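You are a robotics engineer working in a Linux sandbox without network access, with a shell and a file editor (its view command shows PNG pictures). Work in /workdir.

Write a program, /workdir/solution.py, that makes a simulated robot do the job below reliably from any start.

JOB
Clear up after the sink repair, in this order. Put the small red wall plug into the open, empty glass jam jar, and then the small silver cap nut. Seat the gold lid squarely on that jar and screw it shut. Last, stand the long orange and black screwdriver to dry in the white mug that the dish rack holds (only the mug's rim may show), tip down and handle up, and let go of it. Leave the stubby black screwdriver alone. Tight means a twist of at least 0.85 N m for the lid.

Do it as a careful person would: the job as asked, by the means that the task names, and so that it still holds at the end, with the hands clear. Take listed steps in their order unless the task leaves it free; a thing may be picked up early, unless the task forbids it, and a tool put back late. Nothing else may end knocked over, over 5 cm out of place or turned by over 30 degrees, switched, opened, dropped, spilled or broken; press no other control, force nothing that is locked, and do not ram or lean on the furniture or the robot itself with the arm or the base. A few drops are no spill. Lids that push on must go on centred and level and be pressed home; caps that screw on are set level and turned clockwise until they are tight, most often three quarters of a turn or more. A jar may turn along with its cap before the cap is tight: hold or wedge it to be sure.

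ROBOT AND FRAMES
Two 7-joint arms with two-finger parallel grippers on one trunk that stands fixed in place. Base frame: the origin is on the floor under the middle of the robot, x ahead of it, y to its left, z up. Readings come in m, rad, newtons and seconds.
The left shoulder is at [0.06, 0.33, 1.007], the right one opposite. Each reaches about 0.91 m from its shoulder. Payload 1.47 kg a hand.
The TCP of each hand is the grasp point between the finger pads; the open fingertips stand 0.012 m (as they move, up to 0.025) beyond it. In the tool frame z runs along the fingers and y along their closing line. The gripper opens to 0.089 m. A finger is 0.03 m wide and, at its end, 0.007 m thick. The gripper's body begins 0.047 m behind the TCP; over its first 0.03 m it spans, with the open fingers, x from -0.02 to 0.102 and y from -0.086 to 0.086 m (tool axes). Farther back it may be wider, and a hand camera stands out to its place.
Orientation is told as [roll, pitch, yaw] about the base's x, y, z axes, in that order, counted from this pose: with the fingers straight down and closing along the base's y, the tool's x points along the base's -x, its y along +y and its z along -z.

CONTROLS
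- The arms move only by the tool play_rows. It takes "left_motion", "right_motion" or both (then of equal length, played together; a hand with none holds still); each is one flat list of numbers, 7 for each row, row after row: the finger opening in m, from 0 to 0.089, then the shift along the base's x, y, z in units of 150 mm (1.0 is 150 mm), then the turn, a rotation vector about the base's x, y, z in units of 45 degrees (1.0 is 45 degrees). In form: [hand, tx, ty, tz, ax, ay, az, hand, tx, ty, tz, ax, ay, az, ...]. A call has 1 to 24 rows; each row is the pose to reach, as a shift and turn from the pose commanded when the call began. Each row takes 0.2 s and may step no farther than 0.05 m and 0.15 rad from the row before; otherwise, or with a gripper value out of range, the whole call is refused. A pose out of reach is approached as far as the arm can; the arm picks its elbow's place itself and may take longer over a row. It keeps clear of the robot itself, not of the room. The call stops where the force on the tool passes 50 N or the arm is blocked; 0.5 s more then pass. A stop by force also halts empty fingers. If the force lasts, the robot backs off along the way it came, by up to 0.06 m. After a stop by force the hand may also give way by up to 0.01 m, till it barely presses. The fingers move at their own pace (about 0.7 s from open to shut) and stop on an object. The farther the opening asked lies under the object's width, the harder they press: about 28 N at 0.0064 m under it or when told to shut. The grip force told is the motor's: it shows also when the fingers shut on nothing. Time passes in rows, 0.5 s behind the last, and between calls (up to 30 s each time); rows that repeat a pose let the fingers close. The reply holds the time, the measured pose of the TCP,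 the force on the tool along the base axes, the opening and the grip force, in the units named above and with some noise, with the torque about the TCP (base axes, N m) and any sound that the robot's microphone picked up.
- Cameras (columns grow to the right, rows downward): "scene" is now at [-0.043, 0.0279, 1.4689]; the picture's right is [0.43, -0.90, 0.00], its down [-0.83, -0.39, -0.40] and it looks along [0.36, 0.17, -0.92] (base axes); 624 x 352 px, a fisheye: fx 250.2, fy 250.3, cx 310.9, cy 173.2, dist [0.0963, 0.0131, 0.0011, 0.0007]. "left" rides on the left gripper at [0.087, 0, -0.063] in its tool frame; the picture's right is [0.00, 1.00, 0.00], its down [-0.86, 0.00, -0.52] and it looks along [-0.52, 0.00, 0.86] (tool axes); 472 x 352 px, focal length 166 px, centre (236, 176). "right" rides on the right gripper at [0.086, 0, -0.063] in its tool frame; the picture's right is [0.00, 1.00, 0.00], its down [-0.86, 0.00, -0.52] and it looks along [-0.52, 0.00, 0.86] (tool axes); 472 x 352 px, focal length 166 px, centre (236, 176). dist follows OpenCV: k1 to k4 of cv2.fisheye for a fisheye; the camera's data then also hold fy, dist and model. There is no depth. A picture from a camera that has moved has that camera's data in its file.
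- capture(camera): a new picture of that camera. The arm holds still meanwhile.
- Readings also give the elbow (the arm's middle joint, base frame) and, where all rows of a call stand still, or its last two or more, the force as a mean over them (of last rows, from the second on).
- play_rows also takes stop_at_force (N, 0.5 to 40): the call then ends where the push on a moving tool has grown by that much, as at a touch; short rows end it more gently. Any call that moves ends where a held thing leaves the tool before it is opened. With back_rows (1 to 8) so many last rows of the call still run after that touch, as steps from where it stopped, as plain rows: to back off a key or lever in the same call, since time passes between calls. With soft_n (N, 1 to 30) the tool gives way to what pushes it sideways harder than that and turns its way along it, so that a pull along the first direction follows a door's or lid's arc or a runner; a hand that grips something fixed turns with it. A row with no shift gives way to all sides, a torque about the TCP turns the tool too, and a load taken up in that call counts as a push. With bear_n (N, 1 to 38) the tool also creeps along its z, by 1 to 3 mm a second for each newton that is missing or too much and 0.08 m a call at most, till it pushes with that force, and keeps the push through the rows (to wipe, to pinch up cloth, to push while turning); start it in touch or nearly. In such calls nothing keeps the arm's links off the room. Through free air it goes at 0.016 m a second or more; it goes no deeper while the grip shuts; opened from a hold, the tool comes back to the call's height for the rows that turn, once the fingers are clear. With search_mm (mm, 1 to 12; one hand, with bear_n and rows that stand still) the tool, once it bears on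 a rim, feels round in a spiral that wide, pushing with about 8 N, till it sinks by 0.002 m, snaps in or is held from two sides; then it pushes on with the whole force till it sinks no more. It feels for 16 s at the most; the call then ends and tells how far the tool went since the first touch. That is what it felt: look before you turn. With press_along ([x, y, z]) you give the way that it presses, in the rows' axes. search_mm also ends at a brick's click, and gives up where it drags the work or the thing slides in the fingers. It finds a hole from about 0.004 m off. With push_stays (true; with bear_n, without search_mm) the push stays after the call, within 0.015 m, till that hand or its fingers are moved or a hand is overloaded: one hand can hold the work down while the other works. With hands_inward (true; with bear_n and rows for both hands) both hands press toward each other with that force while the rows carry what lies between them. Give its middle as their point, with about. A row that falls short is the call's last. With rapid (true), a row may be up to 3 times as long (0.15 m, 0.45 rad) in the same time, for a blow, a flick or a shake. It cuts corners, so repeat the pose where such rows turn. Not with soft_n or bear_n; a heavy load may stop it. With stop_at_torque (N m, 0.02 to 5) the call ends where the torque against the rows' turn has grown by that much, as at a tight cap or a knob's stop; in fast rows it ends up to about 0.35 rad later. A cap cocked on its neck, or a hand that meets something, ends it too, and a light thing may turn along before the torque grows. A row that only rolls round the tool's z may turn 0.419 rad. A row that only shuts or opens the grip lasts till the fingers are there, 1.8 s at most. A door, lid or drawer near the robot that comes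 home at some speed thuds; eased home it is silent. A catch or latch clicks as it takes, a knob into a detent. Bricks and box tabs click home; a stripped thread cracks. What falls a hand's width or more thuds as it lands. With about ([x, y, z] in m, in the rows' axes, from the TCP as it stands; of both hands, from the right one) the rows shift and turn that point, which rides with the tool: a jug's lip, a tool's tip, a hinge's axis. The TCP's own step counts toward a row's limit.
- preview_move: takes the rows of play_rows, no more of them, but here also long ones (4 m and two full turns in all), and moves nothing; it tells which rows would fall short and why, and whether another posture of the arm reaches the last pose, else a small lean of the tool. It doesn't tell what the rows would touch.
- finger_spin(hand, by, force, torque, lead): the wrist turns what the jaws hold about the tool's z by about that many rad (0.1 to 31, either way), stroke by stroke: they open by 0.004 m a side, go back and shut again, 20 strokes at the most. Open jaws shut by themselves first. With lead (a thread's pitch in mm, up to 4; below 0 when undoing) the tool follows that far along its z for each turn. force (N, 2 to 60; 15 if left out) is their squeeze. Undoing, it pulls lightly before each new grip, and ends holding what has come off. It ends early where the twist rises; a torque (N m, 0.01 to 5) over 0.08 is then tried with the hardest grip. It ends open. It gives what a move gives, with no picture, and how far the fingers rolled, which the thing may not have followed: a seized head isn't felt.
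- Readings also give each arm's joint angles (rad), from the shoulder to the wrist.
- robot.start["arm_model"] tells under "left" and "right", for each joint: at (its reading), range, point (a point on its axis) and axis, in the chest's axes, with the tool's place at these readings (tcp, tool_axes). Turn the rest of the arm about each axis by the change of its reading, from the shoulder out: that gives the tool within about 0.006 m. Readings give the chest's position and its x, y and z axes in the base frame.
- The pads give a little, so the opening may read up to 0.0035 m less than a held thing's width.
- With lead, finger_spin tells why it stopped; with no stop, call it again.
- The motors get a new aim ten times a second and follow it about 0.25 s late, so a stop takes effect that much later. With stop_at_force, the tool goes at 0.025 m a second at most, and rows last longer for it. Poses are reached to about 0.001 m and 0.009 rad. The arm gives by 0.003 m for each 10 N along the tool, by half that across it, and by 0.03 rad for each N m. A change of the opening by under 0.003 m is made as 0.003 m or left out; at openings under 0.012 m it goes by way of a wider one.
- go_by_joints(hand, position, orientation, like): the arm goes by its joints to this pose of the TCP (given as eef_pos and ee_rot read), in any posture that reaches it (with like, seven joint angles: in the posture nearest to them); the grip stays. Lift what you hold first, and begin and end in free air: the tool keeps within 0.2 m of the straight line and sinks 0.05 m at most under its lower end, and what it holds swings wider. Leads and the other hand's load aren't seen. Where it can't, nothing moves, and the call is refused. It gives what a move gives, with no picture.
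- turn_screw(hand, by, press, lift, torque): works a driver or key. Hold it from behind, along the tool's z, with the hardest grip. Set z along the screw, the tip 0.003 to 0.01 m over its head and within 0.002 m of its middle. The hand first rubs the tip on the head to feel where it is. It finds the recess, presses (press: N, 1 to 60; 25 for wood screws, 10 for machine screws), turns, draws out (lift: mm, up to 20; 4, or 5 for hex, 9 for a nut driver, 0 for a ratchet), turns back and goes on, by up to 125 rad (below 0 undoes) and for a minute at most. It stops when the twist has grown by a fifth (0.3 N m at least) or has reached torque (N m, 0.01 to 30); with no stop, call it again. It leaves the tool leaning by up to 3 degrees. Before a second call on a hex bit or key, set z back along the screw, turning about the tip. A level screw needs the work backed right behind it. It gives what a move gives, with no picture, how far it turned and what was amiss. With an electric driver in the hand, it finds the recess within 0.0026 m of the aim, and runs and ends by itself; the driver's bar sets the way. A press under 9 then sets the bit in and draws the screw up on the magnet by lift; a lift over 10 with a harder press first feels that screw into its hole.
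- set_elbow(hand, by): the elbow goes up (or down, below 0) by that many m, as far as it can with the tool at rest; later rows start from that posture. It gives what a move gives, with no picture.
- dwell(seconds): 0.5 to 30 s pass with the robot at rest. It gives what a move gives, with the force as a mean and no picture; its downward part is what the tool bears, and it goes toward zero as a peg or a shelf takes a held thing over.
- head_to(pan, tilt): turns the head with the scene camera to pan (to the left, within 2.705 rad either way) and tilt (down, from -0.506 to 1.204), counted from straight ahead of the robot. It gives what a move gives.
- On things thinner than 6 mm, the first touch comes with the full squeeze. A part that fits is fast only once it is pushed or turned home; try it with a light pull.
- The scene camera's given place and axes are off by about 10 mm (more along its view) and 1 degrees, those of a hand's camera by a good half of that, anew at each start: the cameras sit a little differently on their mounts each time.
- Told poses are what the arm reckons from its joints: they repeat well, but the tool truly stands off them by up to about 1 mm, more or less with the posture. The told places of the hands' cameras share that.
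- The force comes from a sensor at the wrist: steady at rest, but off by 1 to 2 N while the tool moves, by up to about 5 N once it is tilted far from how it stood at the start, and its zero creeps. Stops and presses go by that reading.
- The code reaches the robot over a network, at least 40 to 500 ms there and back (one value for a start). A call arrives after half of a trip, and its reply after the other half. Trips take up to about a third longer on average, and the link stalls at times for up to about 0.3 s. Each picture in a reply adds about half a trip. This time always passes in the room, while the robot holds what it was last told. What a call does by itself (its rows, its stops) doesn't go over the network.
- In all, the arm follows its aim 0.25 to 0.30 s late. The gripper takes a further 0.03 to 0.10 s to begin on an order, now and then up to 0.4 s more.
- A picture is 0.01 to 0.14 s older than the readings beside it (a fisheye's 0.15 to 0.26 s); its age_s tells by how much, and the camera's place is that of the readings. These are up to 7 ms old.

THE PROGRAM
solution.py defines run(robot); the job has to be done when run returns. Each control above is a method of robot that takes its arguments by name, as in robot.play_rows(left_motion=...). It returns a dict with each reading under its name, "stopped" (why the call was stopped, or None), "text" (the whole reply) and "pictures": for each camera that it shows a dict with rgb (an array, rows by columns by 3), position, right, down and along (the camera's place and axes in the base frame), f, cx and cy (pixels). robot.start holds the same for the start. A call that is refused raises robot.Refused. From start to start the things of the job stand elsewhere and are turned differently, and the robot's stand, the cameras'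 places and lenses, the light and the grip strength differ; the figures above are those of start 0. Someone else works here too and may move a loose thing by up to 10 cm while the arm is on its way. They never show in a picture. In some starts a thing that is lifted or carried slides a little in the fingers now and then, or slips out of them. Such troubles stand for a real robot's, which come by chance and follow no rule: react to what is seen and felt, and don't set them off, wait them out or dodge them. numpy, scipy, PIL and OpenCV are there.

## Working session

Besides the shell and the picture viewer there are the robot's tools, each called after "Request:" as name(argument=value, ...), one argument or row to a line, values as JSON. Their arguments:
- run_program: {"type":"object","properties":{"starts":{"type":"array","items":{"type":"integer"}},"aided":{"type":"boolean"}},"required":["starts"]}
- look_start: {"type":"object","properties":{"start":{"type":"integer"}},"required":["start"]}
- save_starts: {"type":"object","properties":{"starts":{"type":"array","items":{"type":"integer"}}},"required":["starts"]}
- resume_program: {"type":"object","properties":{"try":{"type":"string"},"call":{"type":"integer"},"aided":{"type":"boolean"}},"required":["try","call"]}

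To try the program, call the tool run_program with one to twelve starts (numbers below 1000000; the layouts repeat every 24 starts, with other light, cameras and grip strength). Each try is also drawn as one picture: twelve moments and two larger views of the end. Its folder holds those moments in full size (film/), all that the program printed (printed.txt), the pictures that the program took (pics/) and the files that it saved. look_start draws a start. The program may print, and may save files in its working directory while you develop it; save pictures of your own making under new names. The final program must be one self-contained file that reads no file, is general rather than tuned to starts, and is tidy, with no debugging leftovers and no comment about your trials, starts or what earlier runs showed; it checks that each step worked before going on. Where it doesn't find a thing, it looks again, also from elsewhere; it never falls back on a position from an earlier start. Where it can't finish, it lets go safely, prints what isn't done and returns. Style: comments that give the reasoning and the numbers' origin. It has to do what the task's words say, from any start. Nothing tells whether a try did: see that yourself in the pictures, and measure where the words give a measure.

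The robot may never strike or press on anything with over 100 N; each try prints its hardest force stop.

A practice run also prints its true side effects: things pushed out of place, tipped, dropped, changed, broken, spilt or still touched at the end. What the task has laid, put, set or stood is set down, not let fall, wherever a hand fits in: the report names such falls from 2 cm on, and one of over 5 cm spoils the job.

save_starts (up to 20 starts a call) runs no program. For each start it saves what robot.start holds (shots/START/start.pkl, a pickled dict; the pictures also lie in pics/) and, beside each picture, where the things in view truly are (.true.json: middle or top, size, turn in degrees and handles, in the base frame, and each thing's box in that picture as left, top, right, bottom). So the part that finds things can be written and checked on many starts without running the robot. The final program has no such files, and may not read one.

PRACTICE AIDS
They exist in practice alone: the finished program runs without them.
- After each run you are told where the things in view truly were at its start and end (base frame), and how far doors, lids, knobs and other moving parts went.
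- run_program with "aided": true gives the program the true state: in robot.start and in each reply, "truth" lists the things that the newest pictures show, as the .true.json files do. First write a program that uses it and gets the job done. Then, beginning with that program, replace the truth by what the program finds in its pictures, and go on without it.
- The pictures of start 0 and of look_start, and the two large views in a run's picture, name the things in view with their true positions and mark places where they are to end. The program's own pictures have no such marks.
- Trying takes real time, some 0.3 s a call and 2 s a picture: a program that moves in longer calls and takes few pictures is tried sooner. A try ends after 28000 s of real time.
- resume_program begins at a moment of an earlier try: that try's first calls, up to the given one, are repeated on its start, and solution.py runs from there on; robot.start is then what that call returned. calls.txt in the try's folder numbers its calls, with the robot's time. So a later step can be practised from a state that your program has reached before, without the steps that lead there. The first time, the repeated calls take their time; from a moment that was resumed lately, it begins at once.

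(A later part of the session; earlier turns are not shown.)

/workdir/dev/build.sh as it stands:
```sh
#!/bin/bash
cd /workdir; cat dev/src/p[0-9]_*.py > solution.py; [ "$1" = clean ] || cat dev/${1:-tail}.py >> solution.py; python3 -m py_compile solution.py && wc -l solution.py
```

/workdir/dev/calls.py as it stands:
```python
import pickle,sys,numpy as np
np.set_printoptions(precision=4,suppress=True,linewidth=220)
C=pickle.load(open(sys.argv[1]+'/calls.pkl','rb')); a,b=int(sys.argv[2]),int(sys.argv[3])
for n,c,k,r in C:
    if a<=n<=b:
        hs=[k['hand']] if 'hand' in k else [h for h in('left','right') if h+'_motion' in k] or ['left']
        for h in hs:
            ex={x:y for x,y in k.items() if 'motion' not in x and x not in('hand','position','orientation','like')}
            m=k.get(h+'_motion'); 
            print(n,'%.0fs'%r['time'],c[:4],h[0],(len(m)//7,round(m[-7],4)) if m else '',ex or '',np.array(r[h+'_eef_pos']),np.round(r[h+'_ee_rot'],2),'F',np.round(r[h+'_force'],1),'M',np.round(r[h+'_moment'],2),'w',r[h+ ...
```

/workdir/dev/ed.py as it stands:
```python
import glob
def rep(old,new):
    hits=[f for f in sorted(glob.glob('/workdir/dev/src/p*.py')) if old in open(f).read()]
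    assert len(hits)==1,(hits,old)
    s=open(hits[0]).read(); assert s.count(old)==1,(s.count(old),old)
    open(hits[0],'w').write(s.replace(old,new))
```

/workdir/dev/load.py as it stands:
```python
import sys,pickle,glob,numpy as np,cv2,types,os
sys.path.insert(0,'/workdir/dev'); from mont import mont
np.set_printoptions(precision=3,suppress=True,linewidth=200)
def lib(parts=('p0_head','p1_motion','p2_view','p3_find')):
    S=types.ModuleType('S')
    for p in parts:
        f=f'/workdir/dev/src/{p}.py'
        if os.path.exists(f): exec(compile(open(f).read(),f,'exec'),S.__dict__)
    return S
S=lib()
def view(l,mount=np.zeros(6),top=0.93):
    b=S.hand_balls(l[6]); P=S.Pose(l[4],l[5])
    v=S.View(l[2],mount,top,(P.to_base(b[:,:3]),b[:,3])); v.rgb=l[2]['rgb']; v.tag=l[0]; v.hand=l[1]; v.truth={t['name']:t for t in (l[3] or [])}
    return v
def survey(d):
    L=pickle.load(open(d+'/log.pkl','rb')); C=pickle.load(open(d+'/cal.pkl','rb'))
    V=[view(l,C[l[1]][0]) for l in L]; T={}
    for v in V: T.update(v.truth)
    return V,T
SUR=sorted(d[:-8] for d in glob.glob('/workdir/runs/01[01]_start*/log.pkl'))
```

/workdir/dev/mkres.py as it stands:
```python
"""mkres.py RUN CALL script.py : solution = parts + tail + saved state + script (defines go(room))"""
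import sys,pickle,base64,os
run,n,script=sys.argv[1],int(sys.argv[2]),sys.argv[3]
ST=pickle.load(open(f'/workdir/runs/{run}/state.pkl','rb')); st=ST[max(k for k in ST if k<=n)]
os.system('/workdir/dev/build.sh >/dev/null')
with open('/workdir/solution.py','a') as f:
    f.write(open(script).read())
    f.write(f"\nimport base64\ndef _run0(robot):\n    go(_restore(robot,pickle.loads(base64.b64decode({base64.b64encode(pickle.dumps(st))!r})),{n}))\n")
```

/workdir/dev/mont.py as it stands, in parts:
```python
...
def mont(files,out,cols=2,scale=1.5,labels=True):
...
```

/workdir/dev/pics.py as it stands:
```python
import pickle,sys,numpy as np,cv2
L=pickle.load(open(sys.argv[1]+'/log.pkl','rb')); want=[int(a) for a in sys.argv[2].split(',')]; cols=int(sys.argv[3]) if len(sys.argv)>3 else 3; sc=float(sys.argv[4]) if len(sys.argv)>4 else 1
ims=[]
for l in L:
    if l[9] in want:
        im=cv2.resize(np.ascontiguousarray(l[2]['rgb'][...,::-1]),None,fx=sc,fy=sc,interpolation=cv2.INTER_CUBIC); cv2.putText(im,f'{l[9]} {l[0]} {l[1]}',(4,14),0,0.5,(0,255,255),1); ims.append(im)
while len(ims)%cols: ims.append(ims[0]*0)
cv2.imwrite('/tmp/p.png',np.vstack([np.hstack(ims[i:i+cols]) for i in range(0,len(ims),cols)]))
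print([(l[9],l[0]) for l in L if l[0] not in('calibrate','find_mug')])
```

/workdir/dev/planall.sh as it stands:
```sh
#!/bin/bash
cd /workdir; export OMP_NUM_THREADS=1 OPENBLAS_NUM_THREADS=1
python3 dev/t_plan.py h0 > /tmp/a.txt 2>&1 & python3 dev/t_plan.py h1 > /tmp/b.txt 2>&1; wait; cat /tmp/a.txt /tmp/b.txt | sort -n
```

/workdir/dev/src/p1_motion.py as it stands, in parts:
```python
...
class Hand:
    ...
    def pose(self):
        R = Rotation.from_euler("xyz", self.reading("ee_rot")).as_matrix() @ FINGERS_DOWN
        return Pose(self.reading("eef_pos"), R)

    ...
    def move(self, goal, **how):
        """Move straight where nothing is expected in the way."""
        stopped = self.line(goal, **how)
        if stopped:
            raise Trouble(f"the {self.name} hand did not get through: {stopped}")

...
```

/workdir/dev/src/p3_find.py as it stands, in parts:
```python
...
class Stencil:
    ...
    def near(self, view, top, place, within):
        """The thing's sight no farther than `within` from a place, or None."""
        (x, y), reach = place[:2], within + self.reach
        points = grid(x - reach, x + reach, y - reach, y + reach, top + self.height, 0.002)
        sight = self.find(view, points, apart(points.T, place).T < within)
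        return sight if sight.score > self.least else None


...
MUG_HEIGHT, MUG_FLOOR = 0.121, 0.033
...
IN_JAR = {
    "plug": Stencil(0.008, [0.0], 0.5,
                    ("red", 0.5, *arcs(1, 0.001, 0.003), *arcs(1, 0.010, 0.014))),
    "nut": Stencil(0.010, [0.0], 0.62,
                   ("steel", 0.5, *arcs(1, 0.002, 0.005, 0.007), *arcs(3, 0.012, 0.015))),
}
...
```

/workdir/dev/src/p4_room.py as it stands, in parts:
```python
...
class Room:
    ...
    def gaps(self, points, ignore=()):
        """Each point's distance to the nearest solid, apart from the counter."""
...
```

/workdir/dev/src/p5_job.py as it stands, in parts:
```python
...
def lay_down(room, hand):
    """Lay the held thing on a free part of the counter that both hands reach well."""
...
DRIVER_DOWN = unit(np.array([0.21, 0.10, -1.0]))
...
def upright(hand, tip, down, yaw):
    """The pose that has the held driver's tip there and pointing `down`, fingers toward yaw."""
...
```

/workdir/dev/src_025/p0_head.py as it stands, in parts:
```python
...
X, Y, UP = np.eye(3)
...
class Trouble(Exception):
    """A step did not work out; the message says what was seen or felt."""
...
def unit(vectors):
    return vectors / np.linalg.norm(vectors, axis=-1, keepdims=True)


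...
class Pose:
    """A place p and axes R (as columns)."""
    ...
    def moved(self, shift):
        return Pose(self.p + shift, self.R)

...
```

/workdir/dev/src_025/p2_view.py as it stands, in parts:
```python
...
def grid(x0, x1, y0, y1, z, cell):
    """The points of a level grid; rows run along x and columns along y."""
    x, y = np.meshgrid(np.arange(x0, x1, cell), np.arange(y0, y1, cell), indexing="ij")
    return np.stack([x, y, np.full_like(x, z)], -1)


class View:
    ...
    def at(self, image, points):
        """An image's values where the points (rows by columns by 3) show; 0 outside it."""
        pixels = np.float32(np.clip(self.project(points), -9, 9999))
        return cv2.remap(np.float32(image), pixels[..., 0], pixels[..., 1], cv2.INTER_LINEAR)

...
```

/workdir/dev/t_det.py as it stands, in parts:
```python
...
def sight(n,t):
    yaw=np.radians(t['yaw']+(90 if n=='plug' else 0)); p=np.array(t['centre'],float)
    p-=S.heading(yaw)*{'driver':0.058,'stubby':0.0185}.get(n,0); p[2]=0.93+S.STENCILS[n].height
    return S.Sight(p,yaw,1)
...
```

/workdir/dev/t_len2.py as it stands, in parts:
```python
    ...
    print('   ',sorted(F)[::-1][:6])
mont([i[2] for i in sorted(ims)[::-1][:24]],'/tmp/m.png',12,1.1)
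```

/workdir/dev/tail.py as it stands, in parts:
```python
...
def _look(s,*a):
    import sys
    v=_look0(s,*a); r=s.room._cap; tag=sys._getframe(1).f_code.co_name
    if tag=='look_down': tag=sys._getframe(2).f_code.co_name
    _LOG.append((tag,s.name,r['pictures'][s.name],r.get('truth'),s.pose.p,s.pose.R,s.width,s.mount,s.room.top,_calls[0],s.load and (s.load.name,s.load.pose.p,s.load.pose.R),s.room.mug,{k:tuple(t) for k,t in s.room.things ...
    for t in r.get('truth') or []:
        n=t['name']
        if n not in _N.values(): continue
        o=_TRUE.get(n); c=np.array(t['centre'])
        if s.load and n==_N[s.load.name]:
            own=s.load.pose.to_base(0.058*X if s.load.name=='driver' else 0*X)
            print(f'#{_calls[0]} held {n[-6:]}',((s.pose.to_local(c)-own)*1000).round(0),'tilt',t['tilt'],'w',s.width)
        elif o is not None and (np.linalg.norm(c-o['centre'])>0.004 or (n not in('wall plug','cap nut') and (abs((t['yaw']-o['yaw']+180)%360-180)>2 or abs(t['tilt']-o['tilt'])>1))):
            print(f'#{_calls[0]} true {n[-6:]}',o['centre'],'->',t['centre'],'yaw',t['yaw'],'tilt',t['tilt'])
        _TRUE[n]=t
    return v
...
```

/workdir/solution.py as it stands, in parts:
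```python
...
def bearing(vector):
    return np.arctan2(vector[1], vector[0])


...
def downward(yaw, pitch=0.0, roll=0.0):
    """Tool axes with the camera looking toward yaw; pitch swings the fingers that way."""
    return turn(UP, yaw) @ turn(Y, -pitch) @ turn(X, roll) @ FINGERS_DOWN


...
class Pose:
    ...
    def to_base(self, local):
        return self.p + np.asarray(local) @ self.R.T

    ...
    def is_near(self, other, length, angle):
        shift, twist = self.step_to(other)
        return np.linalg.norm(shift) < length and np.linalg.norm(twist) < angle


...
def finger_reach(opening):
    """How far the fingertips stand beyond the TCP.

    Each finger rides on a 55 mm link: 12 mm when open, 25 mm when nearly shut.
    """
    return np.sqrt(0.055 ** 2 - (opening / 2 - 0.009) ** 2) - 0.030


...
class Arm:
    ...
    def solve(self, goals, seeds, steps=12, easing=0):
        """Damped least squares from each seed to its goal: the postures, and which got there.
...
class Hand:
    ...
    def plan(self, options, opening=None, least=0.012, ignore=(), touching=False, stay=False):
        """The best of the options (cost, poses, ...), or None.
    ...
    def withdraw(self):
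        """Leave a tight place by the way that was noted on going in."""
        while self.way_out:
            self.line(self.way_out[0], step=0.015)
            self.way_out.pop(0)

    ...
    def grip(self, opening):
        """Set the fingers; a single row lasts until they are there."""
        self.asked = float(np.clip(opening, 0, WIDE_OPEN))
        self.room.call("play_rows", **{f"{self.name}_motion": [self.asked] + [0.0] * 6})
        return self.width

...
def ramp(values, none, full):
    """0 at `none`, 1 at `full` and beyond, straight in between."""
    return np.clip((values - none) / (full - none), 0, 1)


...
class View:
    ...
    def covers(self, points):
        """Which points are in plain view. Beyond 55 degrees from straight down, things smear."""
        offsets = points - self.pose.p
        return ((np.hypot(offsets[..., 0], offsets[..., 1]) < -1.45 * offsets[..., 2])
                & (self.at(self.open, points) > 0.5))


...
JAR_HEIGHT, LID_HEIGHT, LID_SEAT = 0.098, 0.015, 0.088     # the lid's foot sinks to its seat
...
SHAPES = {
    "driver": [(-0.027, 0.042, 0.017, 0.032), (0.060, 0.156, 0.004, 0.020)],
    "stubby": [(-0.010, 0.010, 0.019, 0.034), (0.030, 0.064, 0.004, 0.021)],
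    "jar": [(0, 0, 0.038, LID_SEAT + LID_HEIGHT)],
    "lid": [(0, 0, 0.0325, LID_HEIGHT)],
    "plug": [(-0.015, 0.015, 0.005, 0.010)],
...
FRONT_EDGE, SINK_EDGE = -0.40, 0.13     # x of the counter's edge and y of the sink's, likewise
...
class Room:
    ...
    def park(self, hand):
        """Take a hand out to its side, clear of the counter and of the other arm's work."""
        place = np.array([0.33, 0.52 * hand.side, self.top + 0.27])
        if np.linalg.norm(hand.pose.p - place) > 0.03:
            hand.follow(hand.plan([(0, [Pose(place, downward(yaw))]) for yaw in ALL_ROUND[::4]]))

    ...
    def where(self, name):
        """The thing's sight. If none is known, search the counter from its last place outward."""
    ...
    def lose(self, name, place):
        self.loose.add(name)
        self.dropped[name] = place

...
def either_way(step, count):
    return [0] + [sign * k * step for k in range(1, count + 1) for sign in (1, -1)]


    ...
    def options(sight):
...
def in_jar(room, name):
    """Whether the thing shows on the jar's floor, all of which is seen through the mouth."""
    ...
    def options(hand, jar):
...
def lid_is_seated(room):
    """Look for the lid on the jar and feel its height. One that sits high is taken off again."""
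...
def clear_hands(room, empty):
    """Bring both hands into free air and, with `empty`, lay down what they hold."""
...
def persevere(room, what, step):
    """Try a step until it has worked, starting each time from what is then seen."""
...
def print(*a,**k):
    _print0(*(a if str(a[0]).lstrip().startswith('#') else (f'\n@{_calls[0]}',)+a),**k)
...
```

```bash
cd /workdir && cat > /tmp/e10.py <<'EOF'
import sys; sys.path.insert(0,'/workdir/dev')
from ed import rep
rep('''    # 190 mm over the counter the tip clears the rail and the caddy by 30 mm.
    over = np.array([*room.mug[:2], room.top + 0.19])
''','''    # The tip clears the rail and the caddy even if the driver has slid to its grip's end.
    over = np.array([*room.mug[:2], room.top + RAIL_HEIGHT + DRIVER_SLIDE])
''')
rep('''        if room.gaps(high - np.outer([0.16, 0.1, 0], UP)).min() < 0.05:''','''        if room.gaps(high - np.outer([0.17, 0.11, 0], UP)).min() < 0.05:''')
rep('''upright(hand, high - 0.15 * UP, -UP, yaw)''','''upright(hand, high - 0.16 * UP, -UP, yaw)''')
rep('''upright(hand, over - 0.10 * UP, unit(DRIVER_DOWN - UP), yaw)''','''upright(hand, over - 0.11 * UP, unit(DRIVER_DOWN - UP), yaw)''')
rep('''DRIVER_FOOT = np.array([-0.009, -0.010, MUG_FLOOR - MUG_HEIGHT])    # from the rim's middle
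''','''DRIVER_FOOT = np.array([-0.009, -0.010, MUG_FLOOR - MUG_HEIGHT])    # from the rim's middle
DRIVER_SLIDE = 0.042    # half of the black grip and half of a pad; beyond it is the thinner cap
''')
rep('''    (-0.06, 0.3, -0.285, 0.14, 0, 0.158),       # its basket, up to the rail''','''    (-0.06, 0.3, -0.285, 0.14, 0, RAIL_HEIGHT),     # its basket''')
rep('''# The furniture as boxes''','''RAIL_HEIGHT = 0.158     # of the rack's basket

# The furniture as boxes''')
rep('''hand that points down takes away

RAIL''','''hand that points down takes away
RAIL''')
rep('''    hand.move(high, step=0.04)
    hand.way_out = [high]
''','''    hand.move(high, step=0.04)
    # The grip's flutes change the opening by up to 2 mm, the cap at its end by 8.
    if hand.width < hand.load.width - 0.003:
        slid = hand.load.pose.moved(DRIVER_SLIDE * hand.load.pose.R[:, 0])
        hand.load = hand.load._replace(pose=slid, width=hand.width)
        lay_down(room, hand)
        raise Trouble("the driver slid down in the fingers")
    hand.way_out = [high]
''')
rep('''        # A driver that has slid down in the fingers meets the floor early.
        if np.linalg.norm(hand.pose.p - final.p) > 0.025:
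            raise Trouble("the driver met something on its way into the mug")
        hand.move(hand.pose.moved(0.006 * UP))
''','''        # The tip is under the rim by now; one that has slid down meets the floor early.
        hand.move(Pose([*final.p[:2], hand.pose.p[2] + 0.008], final.R), step=0.005)
''')
rep('''final.R), before=0.04) is None:''','''final.R), before=0.07) is None:''')
EOF
python3 /tmp/e10.py; dev/build.sh; dev/planall.sh | cut -c1-150; python3 dev/pics.py runs/028_start39 189 1 1.3
```

```text
1749 solution.py
0 [0.74 0.2 ] plug 0.3 | nut 0.2 | seat 0.2 | screw 1.4 | driver 1.1 calls 105 cpu 13
1 [0.78 0.15] plug 0.3 | nut 0.8 | seat 0.2 | screw 1.3 | driver 1.3+ calls 104 cpu 13
2 [0.84 0.1 ] plug 1.0 | nut 0.2 | seat 0.2 | screw 1.3 | driver 1.7+ calls 104 cpu 13
3 [0.84 0.15] plug 0.2 | nut 1.1 | seat 0.2 | screw 1.3 | driver 1.9+ calls 104 cpu 10
4 [0.84 0.15] plug 0.5+ | nut 1.7 | seat 0.3+ | screw 1.4 | LAY | driver 1.6+ calls 118 cpu 14
5 [0.78 0.15] plug 0.6 | nut 1.9 | seat 0.2+ | screw 1.4 | driver 1.3+ calls 108 cpu 13
6 [0.74 0.1 ] plug 0.2 | nut 0.1 | seat 0.2+ | screw 1.4 | driver 1.2+ calls 108 cpu 14
7 [0.84 0.1 ] plug 0.2 | nut 0.3 | seat 0.2+ | screw 1.4 | driver 1.6 calls 106 cpu 13
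8 [0.84 0.1 ] plug 0.4 | nut 1.1 | seat 0.2+ | screw 1.4 | driver 1.5+ calls 106 cpu 14
9 [0.78 0.15] plug 0.2 | nut 0.5 | seat 0.2+ | screw 1.3 | driver 1.2 calls 110 cpu 14
10 [0.78 0.15] plug 1.2 | nut 0.8 | seat 0.2+ | screw 1.0 | driver 1.2 calls 111 cpu 15
11 [0.78 0.15] plug 1.9 | nut 0.4 | seat 0.2 | screw 1.3 | driver 1.2 calls 106 cpu 14
12 [0.74 0.15] plug 2.5+ | nut 0.1 | seat 0.1+ | screw 1.4 | driver 1.1 calls 106 cpu 12
13 [0.78 0.15] plug 0.2 | nut 0.2 | seat 0.2+ | screw 1.4 | LAY | driver 1.3+ calls 120 cpu 14
14 [0.78 0.15] plug 0.3 | nut 0.2 | seat 0.2+ | screw 1.4 | driver 2.0++ calls 108 cpu 11
15 [0.84 0.1 ] plug FAIL(take:119 the fingers closed to 9 mm, whic) | nut 0.5 | seat 0.2+ | screw 1.3 | driver 1.6 calls 101 cpu 14
16 [0.78 0.15] plug 1.0 | nut 0.2 | seat 0.2+ | screw 1.3 | driver 1.2 calls 104 cpu 13
17 [0.78 0.15] plug 0.2 | nut 0.8 | seat 0.2+ | screw 0.9 | driver 1.2 calls 106 cpu 13
18 [0.74 0.1 ] plug 0.2 | nut 0.1 | seat 0.2+ | screw 1.4 | driver 2.2+ calls 108 cpu 11
19 [0.74 0.15] plug FAIL(take:119 the fingers closed to 0 mm, whic) | nut 0.4 | seat 0.4+ | screw 1.4 | driver 1.2 calls 100 cpu 13
20 [0.78 0.2 ] plug 0.3 | nut 0.1 | seat 0.1 | screw 1.4 | driver 1.3+ calls 105 cpu 10
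21 [0.78 0.15] plug 0.7 | nut 1.6 | seat 0.2+ | screw 1.4 | driver 1.2 calls 107 cpu 13
22 [0.78 0.15] plug 1.3 | nut 0.2 | seat 0.2+ | screw 1.4 | driver 1.3 calls 105 cpu 12
23 [0.78 0.15] plug 0.2 | nut 0.3 | seat 0.2+ | screw 1.4 | driver 2.4++ calls 105 cpu 11
[(35, 'approach'), (43, 'approach'), (46, 'jar_round_fingers'), (52, 'look_from'), (55, 'approach'), (63, 'approach'), (66, 'jar_round_fingers'), (72, 'look_from'), (76, 'approach'), (85, 'approach'), (98, 'look_from'), (108, 'look_from'), (119, 'screw_lid'), (166, 'look_from'), (169, 'approach'), (189, 'stand_driver')]
```

View /tmp/p.png

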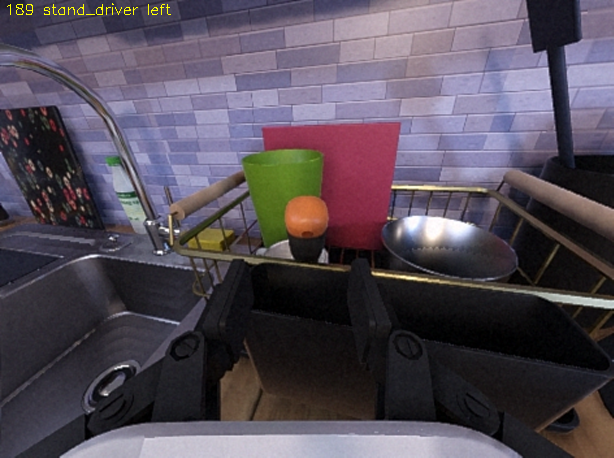

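```bash
cd /workdir && cat > /tmp/s2.py <<'EOF'
def go(room):
    print(persevere(room,'stand',stand_driver)); clear_hands(room,True); room.park(room.left)
EOF
python3 dev/mkres.py 028_start44 165 /tmp/s2.py; python3 -m py_compile solution.py
```

```text
(no output)
```

Request:
resume_program(
  try="028_start44",
  call=165,
  aided=true,
)

```text
start 44: the program ran to its end; ended at 379 s after 38 calls; force stops 0; side effects: none; picture: runs/029_start44/film.png
truly, at the start (base frame, m): wall plug middle [0.422, 0.134, 0.935], turned -76.0 degrees; empty jam jar middle [0.449, -0.171, 0.979], turned -32.0 degrees; cross screwdriver middle [0.489, 0.203, 0.945], turned -166.0 degrees; stubby screwdriver middle [0.49, -0.26, 0.946], turned 0.0 degrees; lid middle [0.52, 0.01, 0.937], turned 0.0 degrees
truly, at the end (base frame, m): empty jam jar middle [0.449, -0.173, 0.979], turned -32.0 degrees; cap nut middle [0.439, -0.171, 0.949], turned -56.0 degrees; cross screwdriver middle [0.756, 0.181, 1.063], turned 21.0 degrees; stubby screwdriver middle [0.49, -0.26, 0.946], turned 0.0 degrees; lid middle [0.449, -0.173, 1.024], turned -133.0 degrees
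truly, parts that move: glass wall cupboard flap turns from 0 (shut) to 85 (open) degrees: 0 at the start, 0 to 0 on the way, 0 at the end; sink tap spout turns from 0 (shut) to 60 (open) degrees: 0 at the start, 0 to 0 on the way, 0 at the end; sink tap lever turns from 0 (shut) to 40 (open) degrees: 0 at the start, 0 to 0 on the way, 0 at the end
```

```bash
cd /workdir; cat runs/029_start44/out.txt | cut -c1-200;  python3 dev/calls.py runs/029_start44 165 178 | cut -c1-175
```

```text
  ~lay_down -0.8
@174 Trying to stand: the driver slid down in the fingers.
   #179 posture off 0.17 [ 0.475  0.014  0.013  1.685  0.059  1.239 -1.482]
  ~take -0.1  ~stand_driver -0.3  ~stand_driver 0.6#202 true driver [0.539, 0.134, 0.945] -> [0.756, 0.181, 1.063] yaw 21.0 tilt 91

@202 True

@203 cpu 13
166 303s go_b l   [0.5675 0.0774 1.133 ] [0.07 1.52 2.26] F [ 0.6 -1.7  5.1] M [-0.28  0.01  0.1 ] w 0.0255 27.1 
167 304s play l (4, 0.0)  [0.5674 0.0792 1.285 ] [0.07 1.51 2.26] F [ 0.6 -1.  -0.4] M [-0.02  0.06  0.07] w 0.0255 26.5 
168 307s go_b l   [0.5129 0.0128 1.2098] [-0.43  0.73  1.25] F [ 0.6 -0.5 -1.1] M [-0.07  0.08 -0.03] w 0.0248 25.2 
169 309s go_b l   [0.4928 0.0412 1.0166] [ 0.   -0.05  1.05] F [ 0.2 -0.1 -1. ] M [-0.05  0.07  0.  ] w 0.0248 25.7 
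170 311s play l (4, 0.0) {'stop_at_force': 3.0} [0.4923 0.0418 0.9769] [-0.   -0.06  1.05] F [ 0.1 -0.1 -1. ] M [-0.05  0.04  0.  ] w 0.0248 26.1 
171 315s play l (23, 0.0) {'stop_at_force': 3.0} [0.4929 0.0417 0.958 ] [-0.   -0.05  1.05] F [ 0.4 -0.2  0.5] M [0.   0.06 0.01] w 0.0248 25.5 stopped in row 17 (left h
172 316s play l (1, 0.0305)  [0.4928 0.0417 0.958 ] [-0.   -0.05  1.05] F [ 0.4 -0.2  0. ] M [0.05 0.04 0.01] w 0.03 0.1 
173 317s play l (1, 0.0495)  [0.4929 0.0417 0.958 ] [-0.   -0.05  1.05] F [ 0.2 -0.1  0.1] M [0.04 0.02 0.01] w 0.0493 0.0 
174 319s play l (6, 0.0495)  [0.4907 0.0381 1.0432] [ 0.   -0.05  1.05] F [ 0.1 -0.1 -0.3] M [0.02 0.   0.  ] w 0.0493 0.0 
175 321s go_b l   [ 0.561  -0.0301  1.1558] [-0.33  0.52  1.4 ] F [ 0.1 -0.5  0.2] M [0.04 0.02 0.03] w 0.0493 0.0 
176 323s go_b l   [0.7464 0.2273 1.1653] [0.   0.97 2.44] F [-0.2 -0.9  0. ] M [0.02 0.01 0.11] w 0.0493 0.0 
177 324s play l (1, 0.089)  [0.7468 0.2262 1.1647] [0.   0.97 2.44] F [ 0.1 -0.7  0.3] M [0.02 0.04 0.07] w 0.0887 0.1 
```

```bash
cd /workdir && cat > /tmp/e11.py <<'EOF'
import sys; sys.path.insert(0,'/workdir/dev')
from ed import rep
rep('''    def lose(self, name, place):
        self.loose.add(name)
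        self.dropped[name] = place''','''    def lose(self, name, place):
        """Note that a thing left the fingers here; where it came to rest is yet to be seen."""
        self.loose.add(name)
        self.dropped[name] = place

    def account_for(self, name):
        """Note that a thing is off the counter: in a hand, or where the job wants it."""
        self.loose.discard(name)
        self.things.pop(name, None)
        self.dropped.pop(name, None)''')
rep('''    sight = room.things.pop(name)
    # The fingers centre''','''    sight = room.things[name]
    # The fingers centre''')
rep('''    room.loose.discard(name)
    room.dropped.pop(name, None)
    hand.withdraw()''','''    room.account_for(name)
    hand.withdraw()''')
rep('''            room.loose.discard(name)
            return True''','''            room.account_for(name)
            return True''')
rep('''    hand.withdraw()
    if not in_jar(room, name):
        room.lose(name, low.p)
''','''    room.lose(name, low.p)
    hand.withdraw()
    if not in_jar(room, name):
''')
rep('''    room.loose.discard("lid")
    if late > -0.002:
''','''    if late > -0.002:
        room.account_for("lid")
''')
rep('''        hand.grip(grasp.opening)
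        room.lose("lid", sight.p)
''','''        hand.grip(grasp.opening)
''')
rep('''    room.dropped.pop("lid", None)
''','''    room.account_for("lid")
''')
EOF
python3 /tmp/e11.py; dev/build.sh clean; awk 'length>100 {print FILENAME":"FNR": "$0}' dev/src/p*.py; python3 -m pyflakes solution.py 2>&1 | head; grep -n "room.dropped\|self.dropped" dev/src/*.py
```

```text
1673 solution.py
dev/src/p1_motion.py:98:             step = ease + Jt @ np.linalg.solve(J @ Jt + 2e-4 * np.eye(6), miss[..., None] - J @ ease)
dev/src/p1_motion.py:381:         centres, radii = np.r_[self.pose.to_base(own[:, :3]), others[0]], np.r_[own[:, 3], other_radii]
dev/src/p2_view.py:51:             "orange": ramp(np.minimum(red, red + yellow), 0.05, 0.25) * ramp(red - yellow, 0.6, 0.4),
dev/src/p4_room.py:98:         allowed = ((points[..., 0] > x + FRONT_EDGE + 0.017) & (points[..., 1] < y + SINK_EDGE + 0.03)
dev/src/p4_room.py:105:         bigger = [other for other in list(SHAPES)[:list(SHAPES).index(name)] if other in self.things]
dev/src/p4_room.py:152:                 plan = hand.plan([(abs(off), [Pose(place, downward(side * yaw + off, pitch, side * roll))])
dev/src/p5_job.py:66:         plan = hand.plan([(cost + 2 * any(poses[0].is_near(pose, 0.1, 0.9) for pose in blind), poses)
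dev/src/p5_job.py:426:         z, away = room.top + LID_SEAT + 0.0015 + finger_reach(grasp.closed), bearing(-holder.pose.R[:, 2])
python3.13: No module named pyflakes
dev/src/p4_room.py:48:        self.dropped = {}           # where a thing left the fingers, till it is found again
dev/src/p4_room.py:208:        last = self.dropped.get(name, ([(x - 0.25, y - 0.25)] + self.doubted[name])[-1])
dev/src/p4_room.py:214:                self.dropped.pop(name, None)
dev/src/p4_room.py:227:        self.dropped[name] = place
dev/src/p4_room.py:233:        self.dropped.pop(name, None)
dev/src/p5_job.py:239:    if name in room.dropped and in_jar(room, name):
dev/src/p5_job.py:347:    if "lid" in room.dropped and "jar" in room.things and lid_is_seated(room):
dev/src/p5_job.py:519:    if ("driver" in room.dropped and apart(room.dropped["driver"], room.mug) < 0.08
```

```bash
cd /workdir/dev && sed -i "s/if tag=='look_down': tag=sys._getframe(2).f_code.co_name/if tag=='look_from': tag=sys._getframe(2).f_code.co_name\n    if tag=='look_down': tag=sys._getframe(3).f_code.co_name/" tail.py && cat > t_in2.py <<'EOF'
from load import *
R={'plug':([],[]),'nut':([],[])}; N={'plug':'wall plug','nut':'cap nut'}; ims=[]; H=[]
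for s in S.IN_JAR.values(): s.least=-1
for d in sorted(glob.glob('/workdir/runs/02[1258]_*')):
    L=pickle.load(open(d+'/log.pkl','rb')); k=0
    for a,l in zip(L,L[1:]):
        if a[0]!='jar_round_fingers' or l[0] not in('in_jar','look_from'): continue
        v=view(l,l[7],l[8]); jar=l[12]['jar'][0]; k+=1
        for n in R:
            s=S.IN_JAR[n].near(v,l[8],jar,0.028); R[n][0 if n=='plug' or k>1 else 1].append((round(s.score,2),d[-7:]))
            if n=='nut' and k>1:
                g=S.grid(jar[0]-.05,jar[0]+.05,jar[1]-.05,jar[1]+.05,0.94,0.001)[:100,:100]
                im=np.uint8(v.at(v.rgb,g))[...,::-1].copy(); cv2.putText(im,'%.2f'%s.score,(1,10),0,0.35,(0,255,0)); ims.append((s.score,len(ims),im))
for n,(T,F) in R.items(): print(n,len(T),'true',sorted(T)[:6],'false',sorted(F)[::-1][:6])
mont([i[2] for i in sorted(ims)[:12]],'/tmp/m.png',12,1.1)
EOF
OMP_NUM_THREADS=1 python3 t_in2.py
```

```text
plug 56 true [(0.93, 'start17'), (0.94, '_start0'), (0.94, '_start0'), (0.94, '_start2'), (0.94, '_start2'), (0.94, '_start4')] false []
nut 28 true [(0.76, 'start14'), (0.81, 'start19'), (0.82, 'start35'), (0.83, 'start18'), (0.83, 'start31'), (0.84, '_start2')] false [(0.71, 'start10'), (0.45, 'start33'), (0.44, 'start44'), (0.43, 'start30'), (0.43, '_start5'), (0.42, 'start27')]
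```

```bash
cd /workdir && cat > /tmp/e12.py <<'EOF'
import sys; sys.path.insert(0,'/workdir/dev')
from ed import rep
rep('''            step = ease + Jt @ np.linalg.solve(J @ Jt + 2e-4 * np.eye(6), miss[..., None] - J @ ease)
''','''            damped = J @ Jt + 2e-4 * np.eye(6)
            step = ease + Jt @ np.linalg.solve(damped, miss[..., None] - J @ ease)
''')
rep('''        centres, radii = np.r_[self.pose.to_base(own[:, :3]), others[0]], np.r_[own[:, 3], other_radii]
''','''        centres = np.r_[self.pose.to_base(own[:, :3]), others[0]]
        radii = np.r_[own[:, 3], other_radii]
''')
rep('''            "orange": ramp(np.minimum(red, red + yellow), 0.05, 0.25) * ramp(red - yellow, 0.6, 0.4),
''','''            "orange": (ramp(np.minimum(red, red + yellow), 0.05, 0.25)
                       * ramp(red - yellow, 0.6, 0.4)),
''')
rep('''        allowed = ((points[..., 0] > x + FRONT_EDGE + 0.017) & (points[..., 1] < y + SINK_EDGE + 0.03)
                   & view.covers(points))
''','''        allowed = (view.covers(points) & (points[..., 0] > x + FRONT_EDGE + 0.017)
                   & (points[..., 1] < y + SINK_EDGE + 0.03))
''')
rep('''        bigger = [other for other in list(SHAPES)[:list(SHAPES).index(name)] if other in self.things]
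''','''        by_size = list(SHAPES)
        bigger = [other for other in by_size[:by_size.index(name)] if other in self.things]
''')
rep('''                plan = hand.plan([(abs(off), [Pose(place, downward(side * yaw + off, pitch, side * roll))])
                                  for off in (0, 0.25, -0.25, 0.5, -0.5)])
''','''                plan = hand.plan([
                    (abs(off), [Pose(place, downward(side * yaw + off, pitch, side * roll))])
                    for off in either_way(0.25, 2)])
''')
rep('''def either_way(step, count):
    return [0] + [sign * k * step for k in range(1, count + 1) for sign in (1, -1)]


''','')
rep('''def apart(a, b):''','''def either_way(step, count):
    return [0] + [sign * k * step for k in range(1, count + 1) for sign in (1, -1)]


def apart(a, b):''')
rep('''        plan = hand.plan([(cost + 2 * any(poses[0].is_near(pose, 0.1, 0.9) for pose in blind), poses)
                          for cost, poses in options(sight)], **how)
''','''        plan = hand.plan([(cost + 2 * any(poses[0].is_near(old, 0.1, 0.9) for old in blind), poses)
                          for cost, poses in options(sight)], **how)
''')
rep('''        z, away = room.top + LID_SEAT + 0.0015 + finger_reach(grasp.closed), bearing(-holder.pose.R[:, 2])
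''','''        z = room.top + LID_SEAT + 0.0015 + finger_reach(grasp.closed)
        away = bearing(-holder.pose.R[:, 2])
''')
rep('''    if name in room.dropped and in_jar(room, name):
        return
''','''    if room.left_over(name, room.where("jar").p) and in_jar(room, name):
        return
''')
rep('''    if "lid" in room.dropped and "jar" in room.things and lid_is_seated(room):
''','''    if "jar" in room.things and room.left_over("lid", room.things["jar"].p) and lid_is_seated(room):
''')
rep('''    # If it left the fingers over the mug, it may stand there already.
    if ("driver" in room.dropped and apart(room.dropped["driver"], room.mug) < 0.08
''','''    if (room.left_over("driver", room.mug)
''')
rep('''    def account_for(self, name):''','''    def left_over(self, name, place):
        """Whether a thing left the fingers about over a place, so that it may be there now."""
        return name in self.dropped and apart(self.dropped[name], place) < 0.08

    def account_for(self, name):''')
EOF
python3 /tmp/e12.py; sed -i 's/left_over/fell_near/g; s/"""Whether a thing left the fingers about over a place, so that it may be there now."""/"""Whether a thing left the fingers so near a place that it may be there now."""/' dev/src/p*.py; dev/build.sh clean; awk 'length>100 {print FILENAME":"FNR": "$0}' dev/src/p*.py; sed -n '/^def lid_is_seated/,/^TIGHT/p' solution.py
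```

```text
1682 solution.py
def lid_is_seated(room):
    """Look for the lid on the jar and feel its height. One that sits high is taken off again."""
    looked = room.look_down(room.things["jar"].p, 0.24)
    sight = looked and LID_ON_JAR.near(looked[1], room.top, room.things["jar"].p, 0.03)
    if not sight:
        return False
    # Fingertips 40 mm apart touch near the lid's edge, so they find a high side too.
    hand, feeler = looked[0], 0.04
    tops = [Pose([*sight.p[:2], room.top + LID_TOP + finger_reach(feeler)], downward(yaw))
            for yaw in ALL_ROUND[::3]]
    hand.grip(feeler)
    plan = hand.plan([(0, [top.moved(0.04 * UP), top]) for top in tops], WIDE_OPEN, 0.005, ["jar"])
    hand.follow(plan)
    above, top = plan.poses
    hand.way_out = [above]
    late = hand.feel(top, before=0.02)
    hand.withdraw()
    if late is None:
        return False
    if late > -0.002:
        room.account_for("lid")
        room.stencils["jar"] = LID_ON_JAR
        room.things["jar"] = sight
        return True
    grasp = GRASPS["lid"]
    hand.grip(grasp.opening)
    hand.way_out = [above]
    hand.move(top.moved((-late - 0.012) * UP), step=0.01, stop_at_force=3)
    width = hand.grip(0)
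    if not grasp.narrowest < width < grasp.widest:
        hand.grip(grasp.opening)
        raise Trouble("the lid sits askew on the jar and could not be taken")
    middle = (finger_reach(width) + LID_HEIGHT - STENCILS["lid"].height - 0.012) * UP
    hand.load = Load("lid", Pose(middle, hand.pose.R.T), width, grasp)
    room.account_for("lid")
    hand.withdraw()
    lay_down(room, hand)
    raise Trouble("the lid sat high on the jar")


def seat_lid(room):
    def options(hand, jar):
        for yaw in ALL_ROUND[::3]:
            seated = hand.carrying(Pose([*jar.p[:2], room.top + LID_ON_JAR.height], turn(UP, yaw)))
            # Standing back from the jar, the camera sees its collar past the lid.
            look = seated.moved(0.06 * UP - 0.06 * heading(bearing(seated.R[:, 0])))
            yield 0, [look, seated.moved(0.028 * UP), seated]

    if "jar" in room.things and room.fell_near("lid", room.things["jar"].p) and lid_is_seated(room):
        return
    hand, plan = fetch(room, "lid", options)
    lower_lid(hand, plan.poses[-1])
    let_go(hand, 0.02)
    room.lose("lid", hand.pose.p)
    hand.withdraw()
    if not lid_is_seated(room):
        raise Trouble("the lid does not show on the jar")


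TIGHT = 0.85    # N m, as the job says
```

```bash
cd /workdir && sed -n '1,200p' dev/src/p5_job.py
```

```text
# ---------------------------------------------------------------- taking and laying

def ways(yaws, pitches, rolls=(0,), asides=(0,), best_pitch=0.0):
    """All mixes as (cost, yaw, pitch, roll, aside), with the yaw counted from the thing's.

    Leaning, and gripping `aside` from the middle along the fingers' width, keep the hand clear
    of what stands close by. A roll lifts one finger, so it costs more than a pitch.
    """
    return [(2 * abs(pitch - best_pitch) + 3 * abs(roll) + 60 * (abs(aside) - abs(asides[0])),
             yaw, pitch, roll, aside)
            for yaw, pitch, roll, aside in itertools.product(yaws, pitches, rolls, asides)]


# The opening to come with, the usual width, the widths that show a sound grip (the pads
# give up to 3.5 mm), how far over the counter the fingertips close, and the ways.
Grasp = namedtuple("Grasp", "opening closed narrowest widest gap ways")
ALONG, ACROSS = (0, np.pi), (np.pi / 2, -np.pi / 2)
GRASPS = {
    "plug": Grasp(0.020, 0.009, 0.005, 0.012, 0.0012,
                  ways(ALONG, either_way(0.15, 3), either_way(0.1, 2))),
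    "nut": Grasp(0.036, 0.018, 0.012, 0.022, 0.0012, ways(ALL_ROUND[::3], either_way(0.15, 2))),
    "lid": Grasp(0.086, 0.065, 0.061, 0.068, 0.0015, ways(ALL_ROUND[::3], either_way(0.2, 2))),
    # The camera is at the handle's end, which puts it on top once the driver is upright.
    "driver": Grasp(0.058, 0.034, 0.026, 0.038, 0.002,
                    ways([0], (0.17, 0.05, 0.3), either_way(0.2, 2), best_pitch=0.17)),
}

# Grasps that are only good for moving a thing out of a tight place.
MAKESHIFTS = {
    "plug": [GRASPS["plug"]._replace(opening=0.016, ways=ways(
                 ALONG, either_way(0.1, 7), either_way(0.1, 3), either_way(0.012, 2))),
             Grasp(0.050, 0.040, 0.034, 0.043, 0.0012,      # end to end
                   ways(ACROSS, either_way(0.1, 7), [0], either_way(0.005, 2)))],
    "nut": [GRASPS["nut"]._replace(opening=0.028, ways=ways(
        ALL_ROUND[::2], either_way(0.12, 6), either_way(0.1, 1), either_way(0.009, 1)))],
    "lid": [],
    "driver": [GRASPS["driver"]._replace(ways=ways(ALONG, either_way(0.2, 3), either_way(0.2, 2))),
               Grasp(0.018, 0.006, 0.002, 0.009, 0.002,     # by the shaft
                     ways([0], either_way(0.2, 3), either_way(0.2, 3), (0.08, 0.105, 0.13)))],
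}
STANDOFF = 0.085        # from here the camera shows the thing large and clear of the fingers


def lowest(axes, opening):
    """How far under the TCP the lowest corner of the fingertips is."""
    half = opening / 2 + 0.007
    return abs(axes[2, 0]) * 0.015 + abs(axes[2, 1]) * half - axes[2, 2] * finger_reach(opening)


def approach(room, hand, name, options, opening=None, least=0.005):
    """Go to where a move toward a thing begins; `options` makes the moves from its sight.

    The thing may have been moved, so a plan is only returned once a new picture from its
    first pose bears it out. None if this hand has no room or reach.
    """
    how = dict(opening=opening, least=least, ignore=[name], touching=True)
    blind = []      # poses from which it did not show; a glare hides it only from one side
    for _ in range(6):
        sight = room.where(name)
        room.park(hand.other)
        plan = hand.plan([(cost + 2 * any(poses[0].is_near(old, 0.1, 0.9) for old in blind), poses)
                          for cost, poses in options(sight)], **how)
        if plan is None:
            return None
        hand.follow(plan)
        if opening:
            hand.grip(opening)
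        if not room.notice(hand.look(), name):
            room.doubt(name)
            blind.append(hand.pose)
            continue
        plan = hand.plan([option for option in options(room.things[name])
                          if hand.pose.is_near(option[1][0], 0.02, 0.14)], stay=True, **how)
        if plan:
            return plan
    raise Trouble(f"the {name} was never where it had been seen")


def take(room, hand, name, grasp):
    """Pick a thing off the counter. False if no way of the grasp suits this hand."""
    def options(sight):
        for cost, yaw, pitch, roll, aside in grasp.ways:
            axes = downward(sight.yaw + yaw, pitch, roll)
            z = room.top + max(grasp.gap + lowest(axes, grasp.closed),
                               0.0003 + lowest(axes, grasp.opening))
            # The line of the fingers runs through the thing's middle.
            pose = Pose(sight.p + axes[:, 2] * (z - sight.p[2]) / axes[2, 2], axes)
            pose = pose.moved(aside * heading(sight.yaw + yaw))
            # A lean lifts the pads' edge, which must still come down to the thing's middle.
            bite = finger_reach(grasp.closed) - pose.to_local(sight.p)[2]
            if bite > -0.001:
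                yield cost + 300 * max(0.002 - bite, 0), [pose.backed(STANDOFF), pose]

    plan = approach(room, hand, name, options, grasp.opening,
                    0.003 if grasp is GRASPS[name] else 0.001)
    if plan is None:
        return False
    above, goal = plan.poses
    hand.move(above)
    hand.way_out = [above]
    # The counter's touch gives the height more finely than the pictures do.
    slack = goal.p[2] - room.top - lowest(goal.R, grasp.opening)
    late = hand.feel(goal.moved(-slack * UP))
    if late is None or late < -0.0055:
        raise Trouble(f"the fingers did not come down to the counter round the {name}")
    top = hand.pose.p[2] - lowest(goal.R, grasp.opening)
    if goal.R[2, 2] < -0.98:    # the fingertips' model is exact only for an upright hand
        room.top = top
    hand.move(Pose([*goal.p[:2], hand.pose.p[2] + slack], goal.R))
    width = hand.grip(0)
    if not grasp.narrowest < width < grasp.widest:
        hand.grip(grasp.opening)
        room.doubt(name)
        raise Trouble(f"the fingers closed to {width * 1000:.0f} mm, which is not the {name}")
    sight = room.things[name]
    # The fingers centre it along their closing line.
    middle = hand.pose.to_local([*sight.p[:2], top + STENCILS[name].height]) * [1, 0, 1]
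    hand.load = Load(name, Pose(middle, hand.pose.R.T @ turn(UP, sight.yaw)), width, grasp)
    room.account_for(name)
    hand.withdraw()
    return True


def let_go(hand, by):
    """Open a little first, so that the thing settles between the fingers."""
    width, hand.load = hand.load.width, None
    hand.grip(width + 0.005)
    if by > 0.005:
        hand.grip(width + by)


def lay_down(room, hand):
    """Lay the held thing on a free part of the counter that both hands reach well."""
    name, (x, y, _) = hand.load.name, room.mug
    grasp, options = hand.load.grasp, []
    for dx, dy, yaw in itertools.product((-0.32, -0.27, -0.22), np.arange(-0.4, 0.07, 0.04),
                                         ALL_ROUND[::3]):
        thing = Pose([x + dx, y + dy, room.top + STENCILS[name].height], turn(UP, yaw))
        outline = np.concatenate([thing.to_base(strip(a, b, 0)) for a, b, _, _ in SHAPES[name]])
        free = min(room.gaps(outline).min(), outline[:, 0].min() - x - FRONT_EDGE,
                   y + SINK_EDGE - outline[:, 1].max()) - SHAPES[name][0][2]
        # The driver is for the left hand, which takes it best with the tip away.
        cost = (3 * abs(thing.p[1] - 0.1) + 0.5 * (1 - np.cos(yaw)) if name == "driver"
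                else 3 * abs(thing.p[1]))
        if free > 0.015:
            pose = hand.carrying(thing)
            options.append((cost + 20 * max(0.06 - free, 0), [pose.moved(0.06 * UP), pose], thing))
    room.park(hand.other)
    plan = hand.plan(options, grasp.opening, 0.005, touching=True)
    hand.follow(plan)
    hand.way_out = [plan.poses[0]]
    # A thing that has slid in the fingers touches down early, by less than a pad's length.
    if hand.feel(plan.poses[1], before=0.02, beyond=0.012) is None:
        raise Trouble(f"the {name} did not touch down on the counter")
    let_go(hand, grasp.opening - grasp.closed)
    thing = plan.option[2]
    room.things[name] = Sight(thing.p, bearing(thing.R[:, 0]), 1.0)
    room.loose.add(name)
    room.doubted[name] = []
    hand.way_out = [hand.pose.backed(STANDOFF)]
    hand.withdraw()


def get(room, name, hands):
    """Get a thing into its proper grasp, in the first of these hands that can; returns the hand.

    A thing that lies too tightly, too far off or the wrong way round is first laid down afresh.
    """
    for _ in range(2):
        for hand in room.hands:
            if hand.load and hand in hands and hand.load.grasp is GRASPS[name]:
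                return hand
            if hand.load:
                lay_down(room, hand)
        for hand in hands:
            if take(room, hand, name, GRASPS[name]):
                return hand
        if not any(take(room, hand, name, grasp)
                   for grasp in MAKESHIFTS[name] for hand in room.hands):
            room.doubt(name)    # what no hand can get at may only look like the thing
            break
    raise Trouble(f"there is no room to take the {name}")


def fetch(room, name, options):
    """Bring a thing over the jar. Returns the hand, and its plan from among the options.

    If no one hand reaches both places, the thing is handed on by way of the counter.
    """
    for _ in range(3):
        places = [room.where(each).p for each in ("jar", name) if each in room.loose]
        hand = get(room, name, sorted(
            room.hands, key=lambda hand: max(apart(hand.shoulder, place) for place in places)))
        plan = approach(room, hand, "jar", partial(options, hand))
        if plan:
            return hand, plan
        lay_down(room, hand)
    raise Trouble(f"neither hand can bring the {name} to the jar")
```

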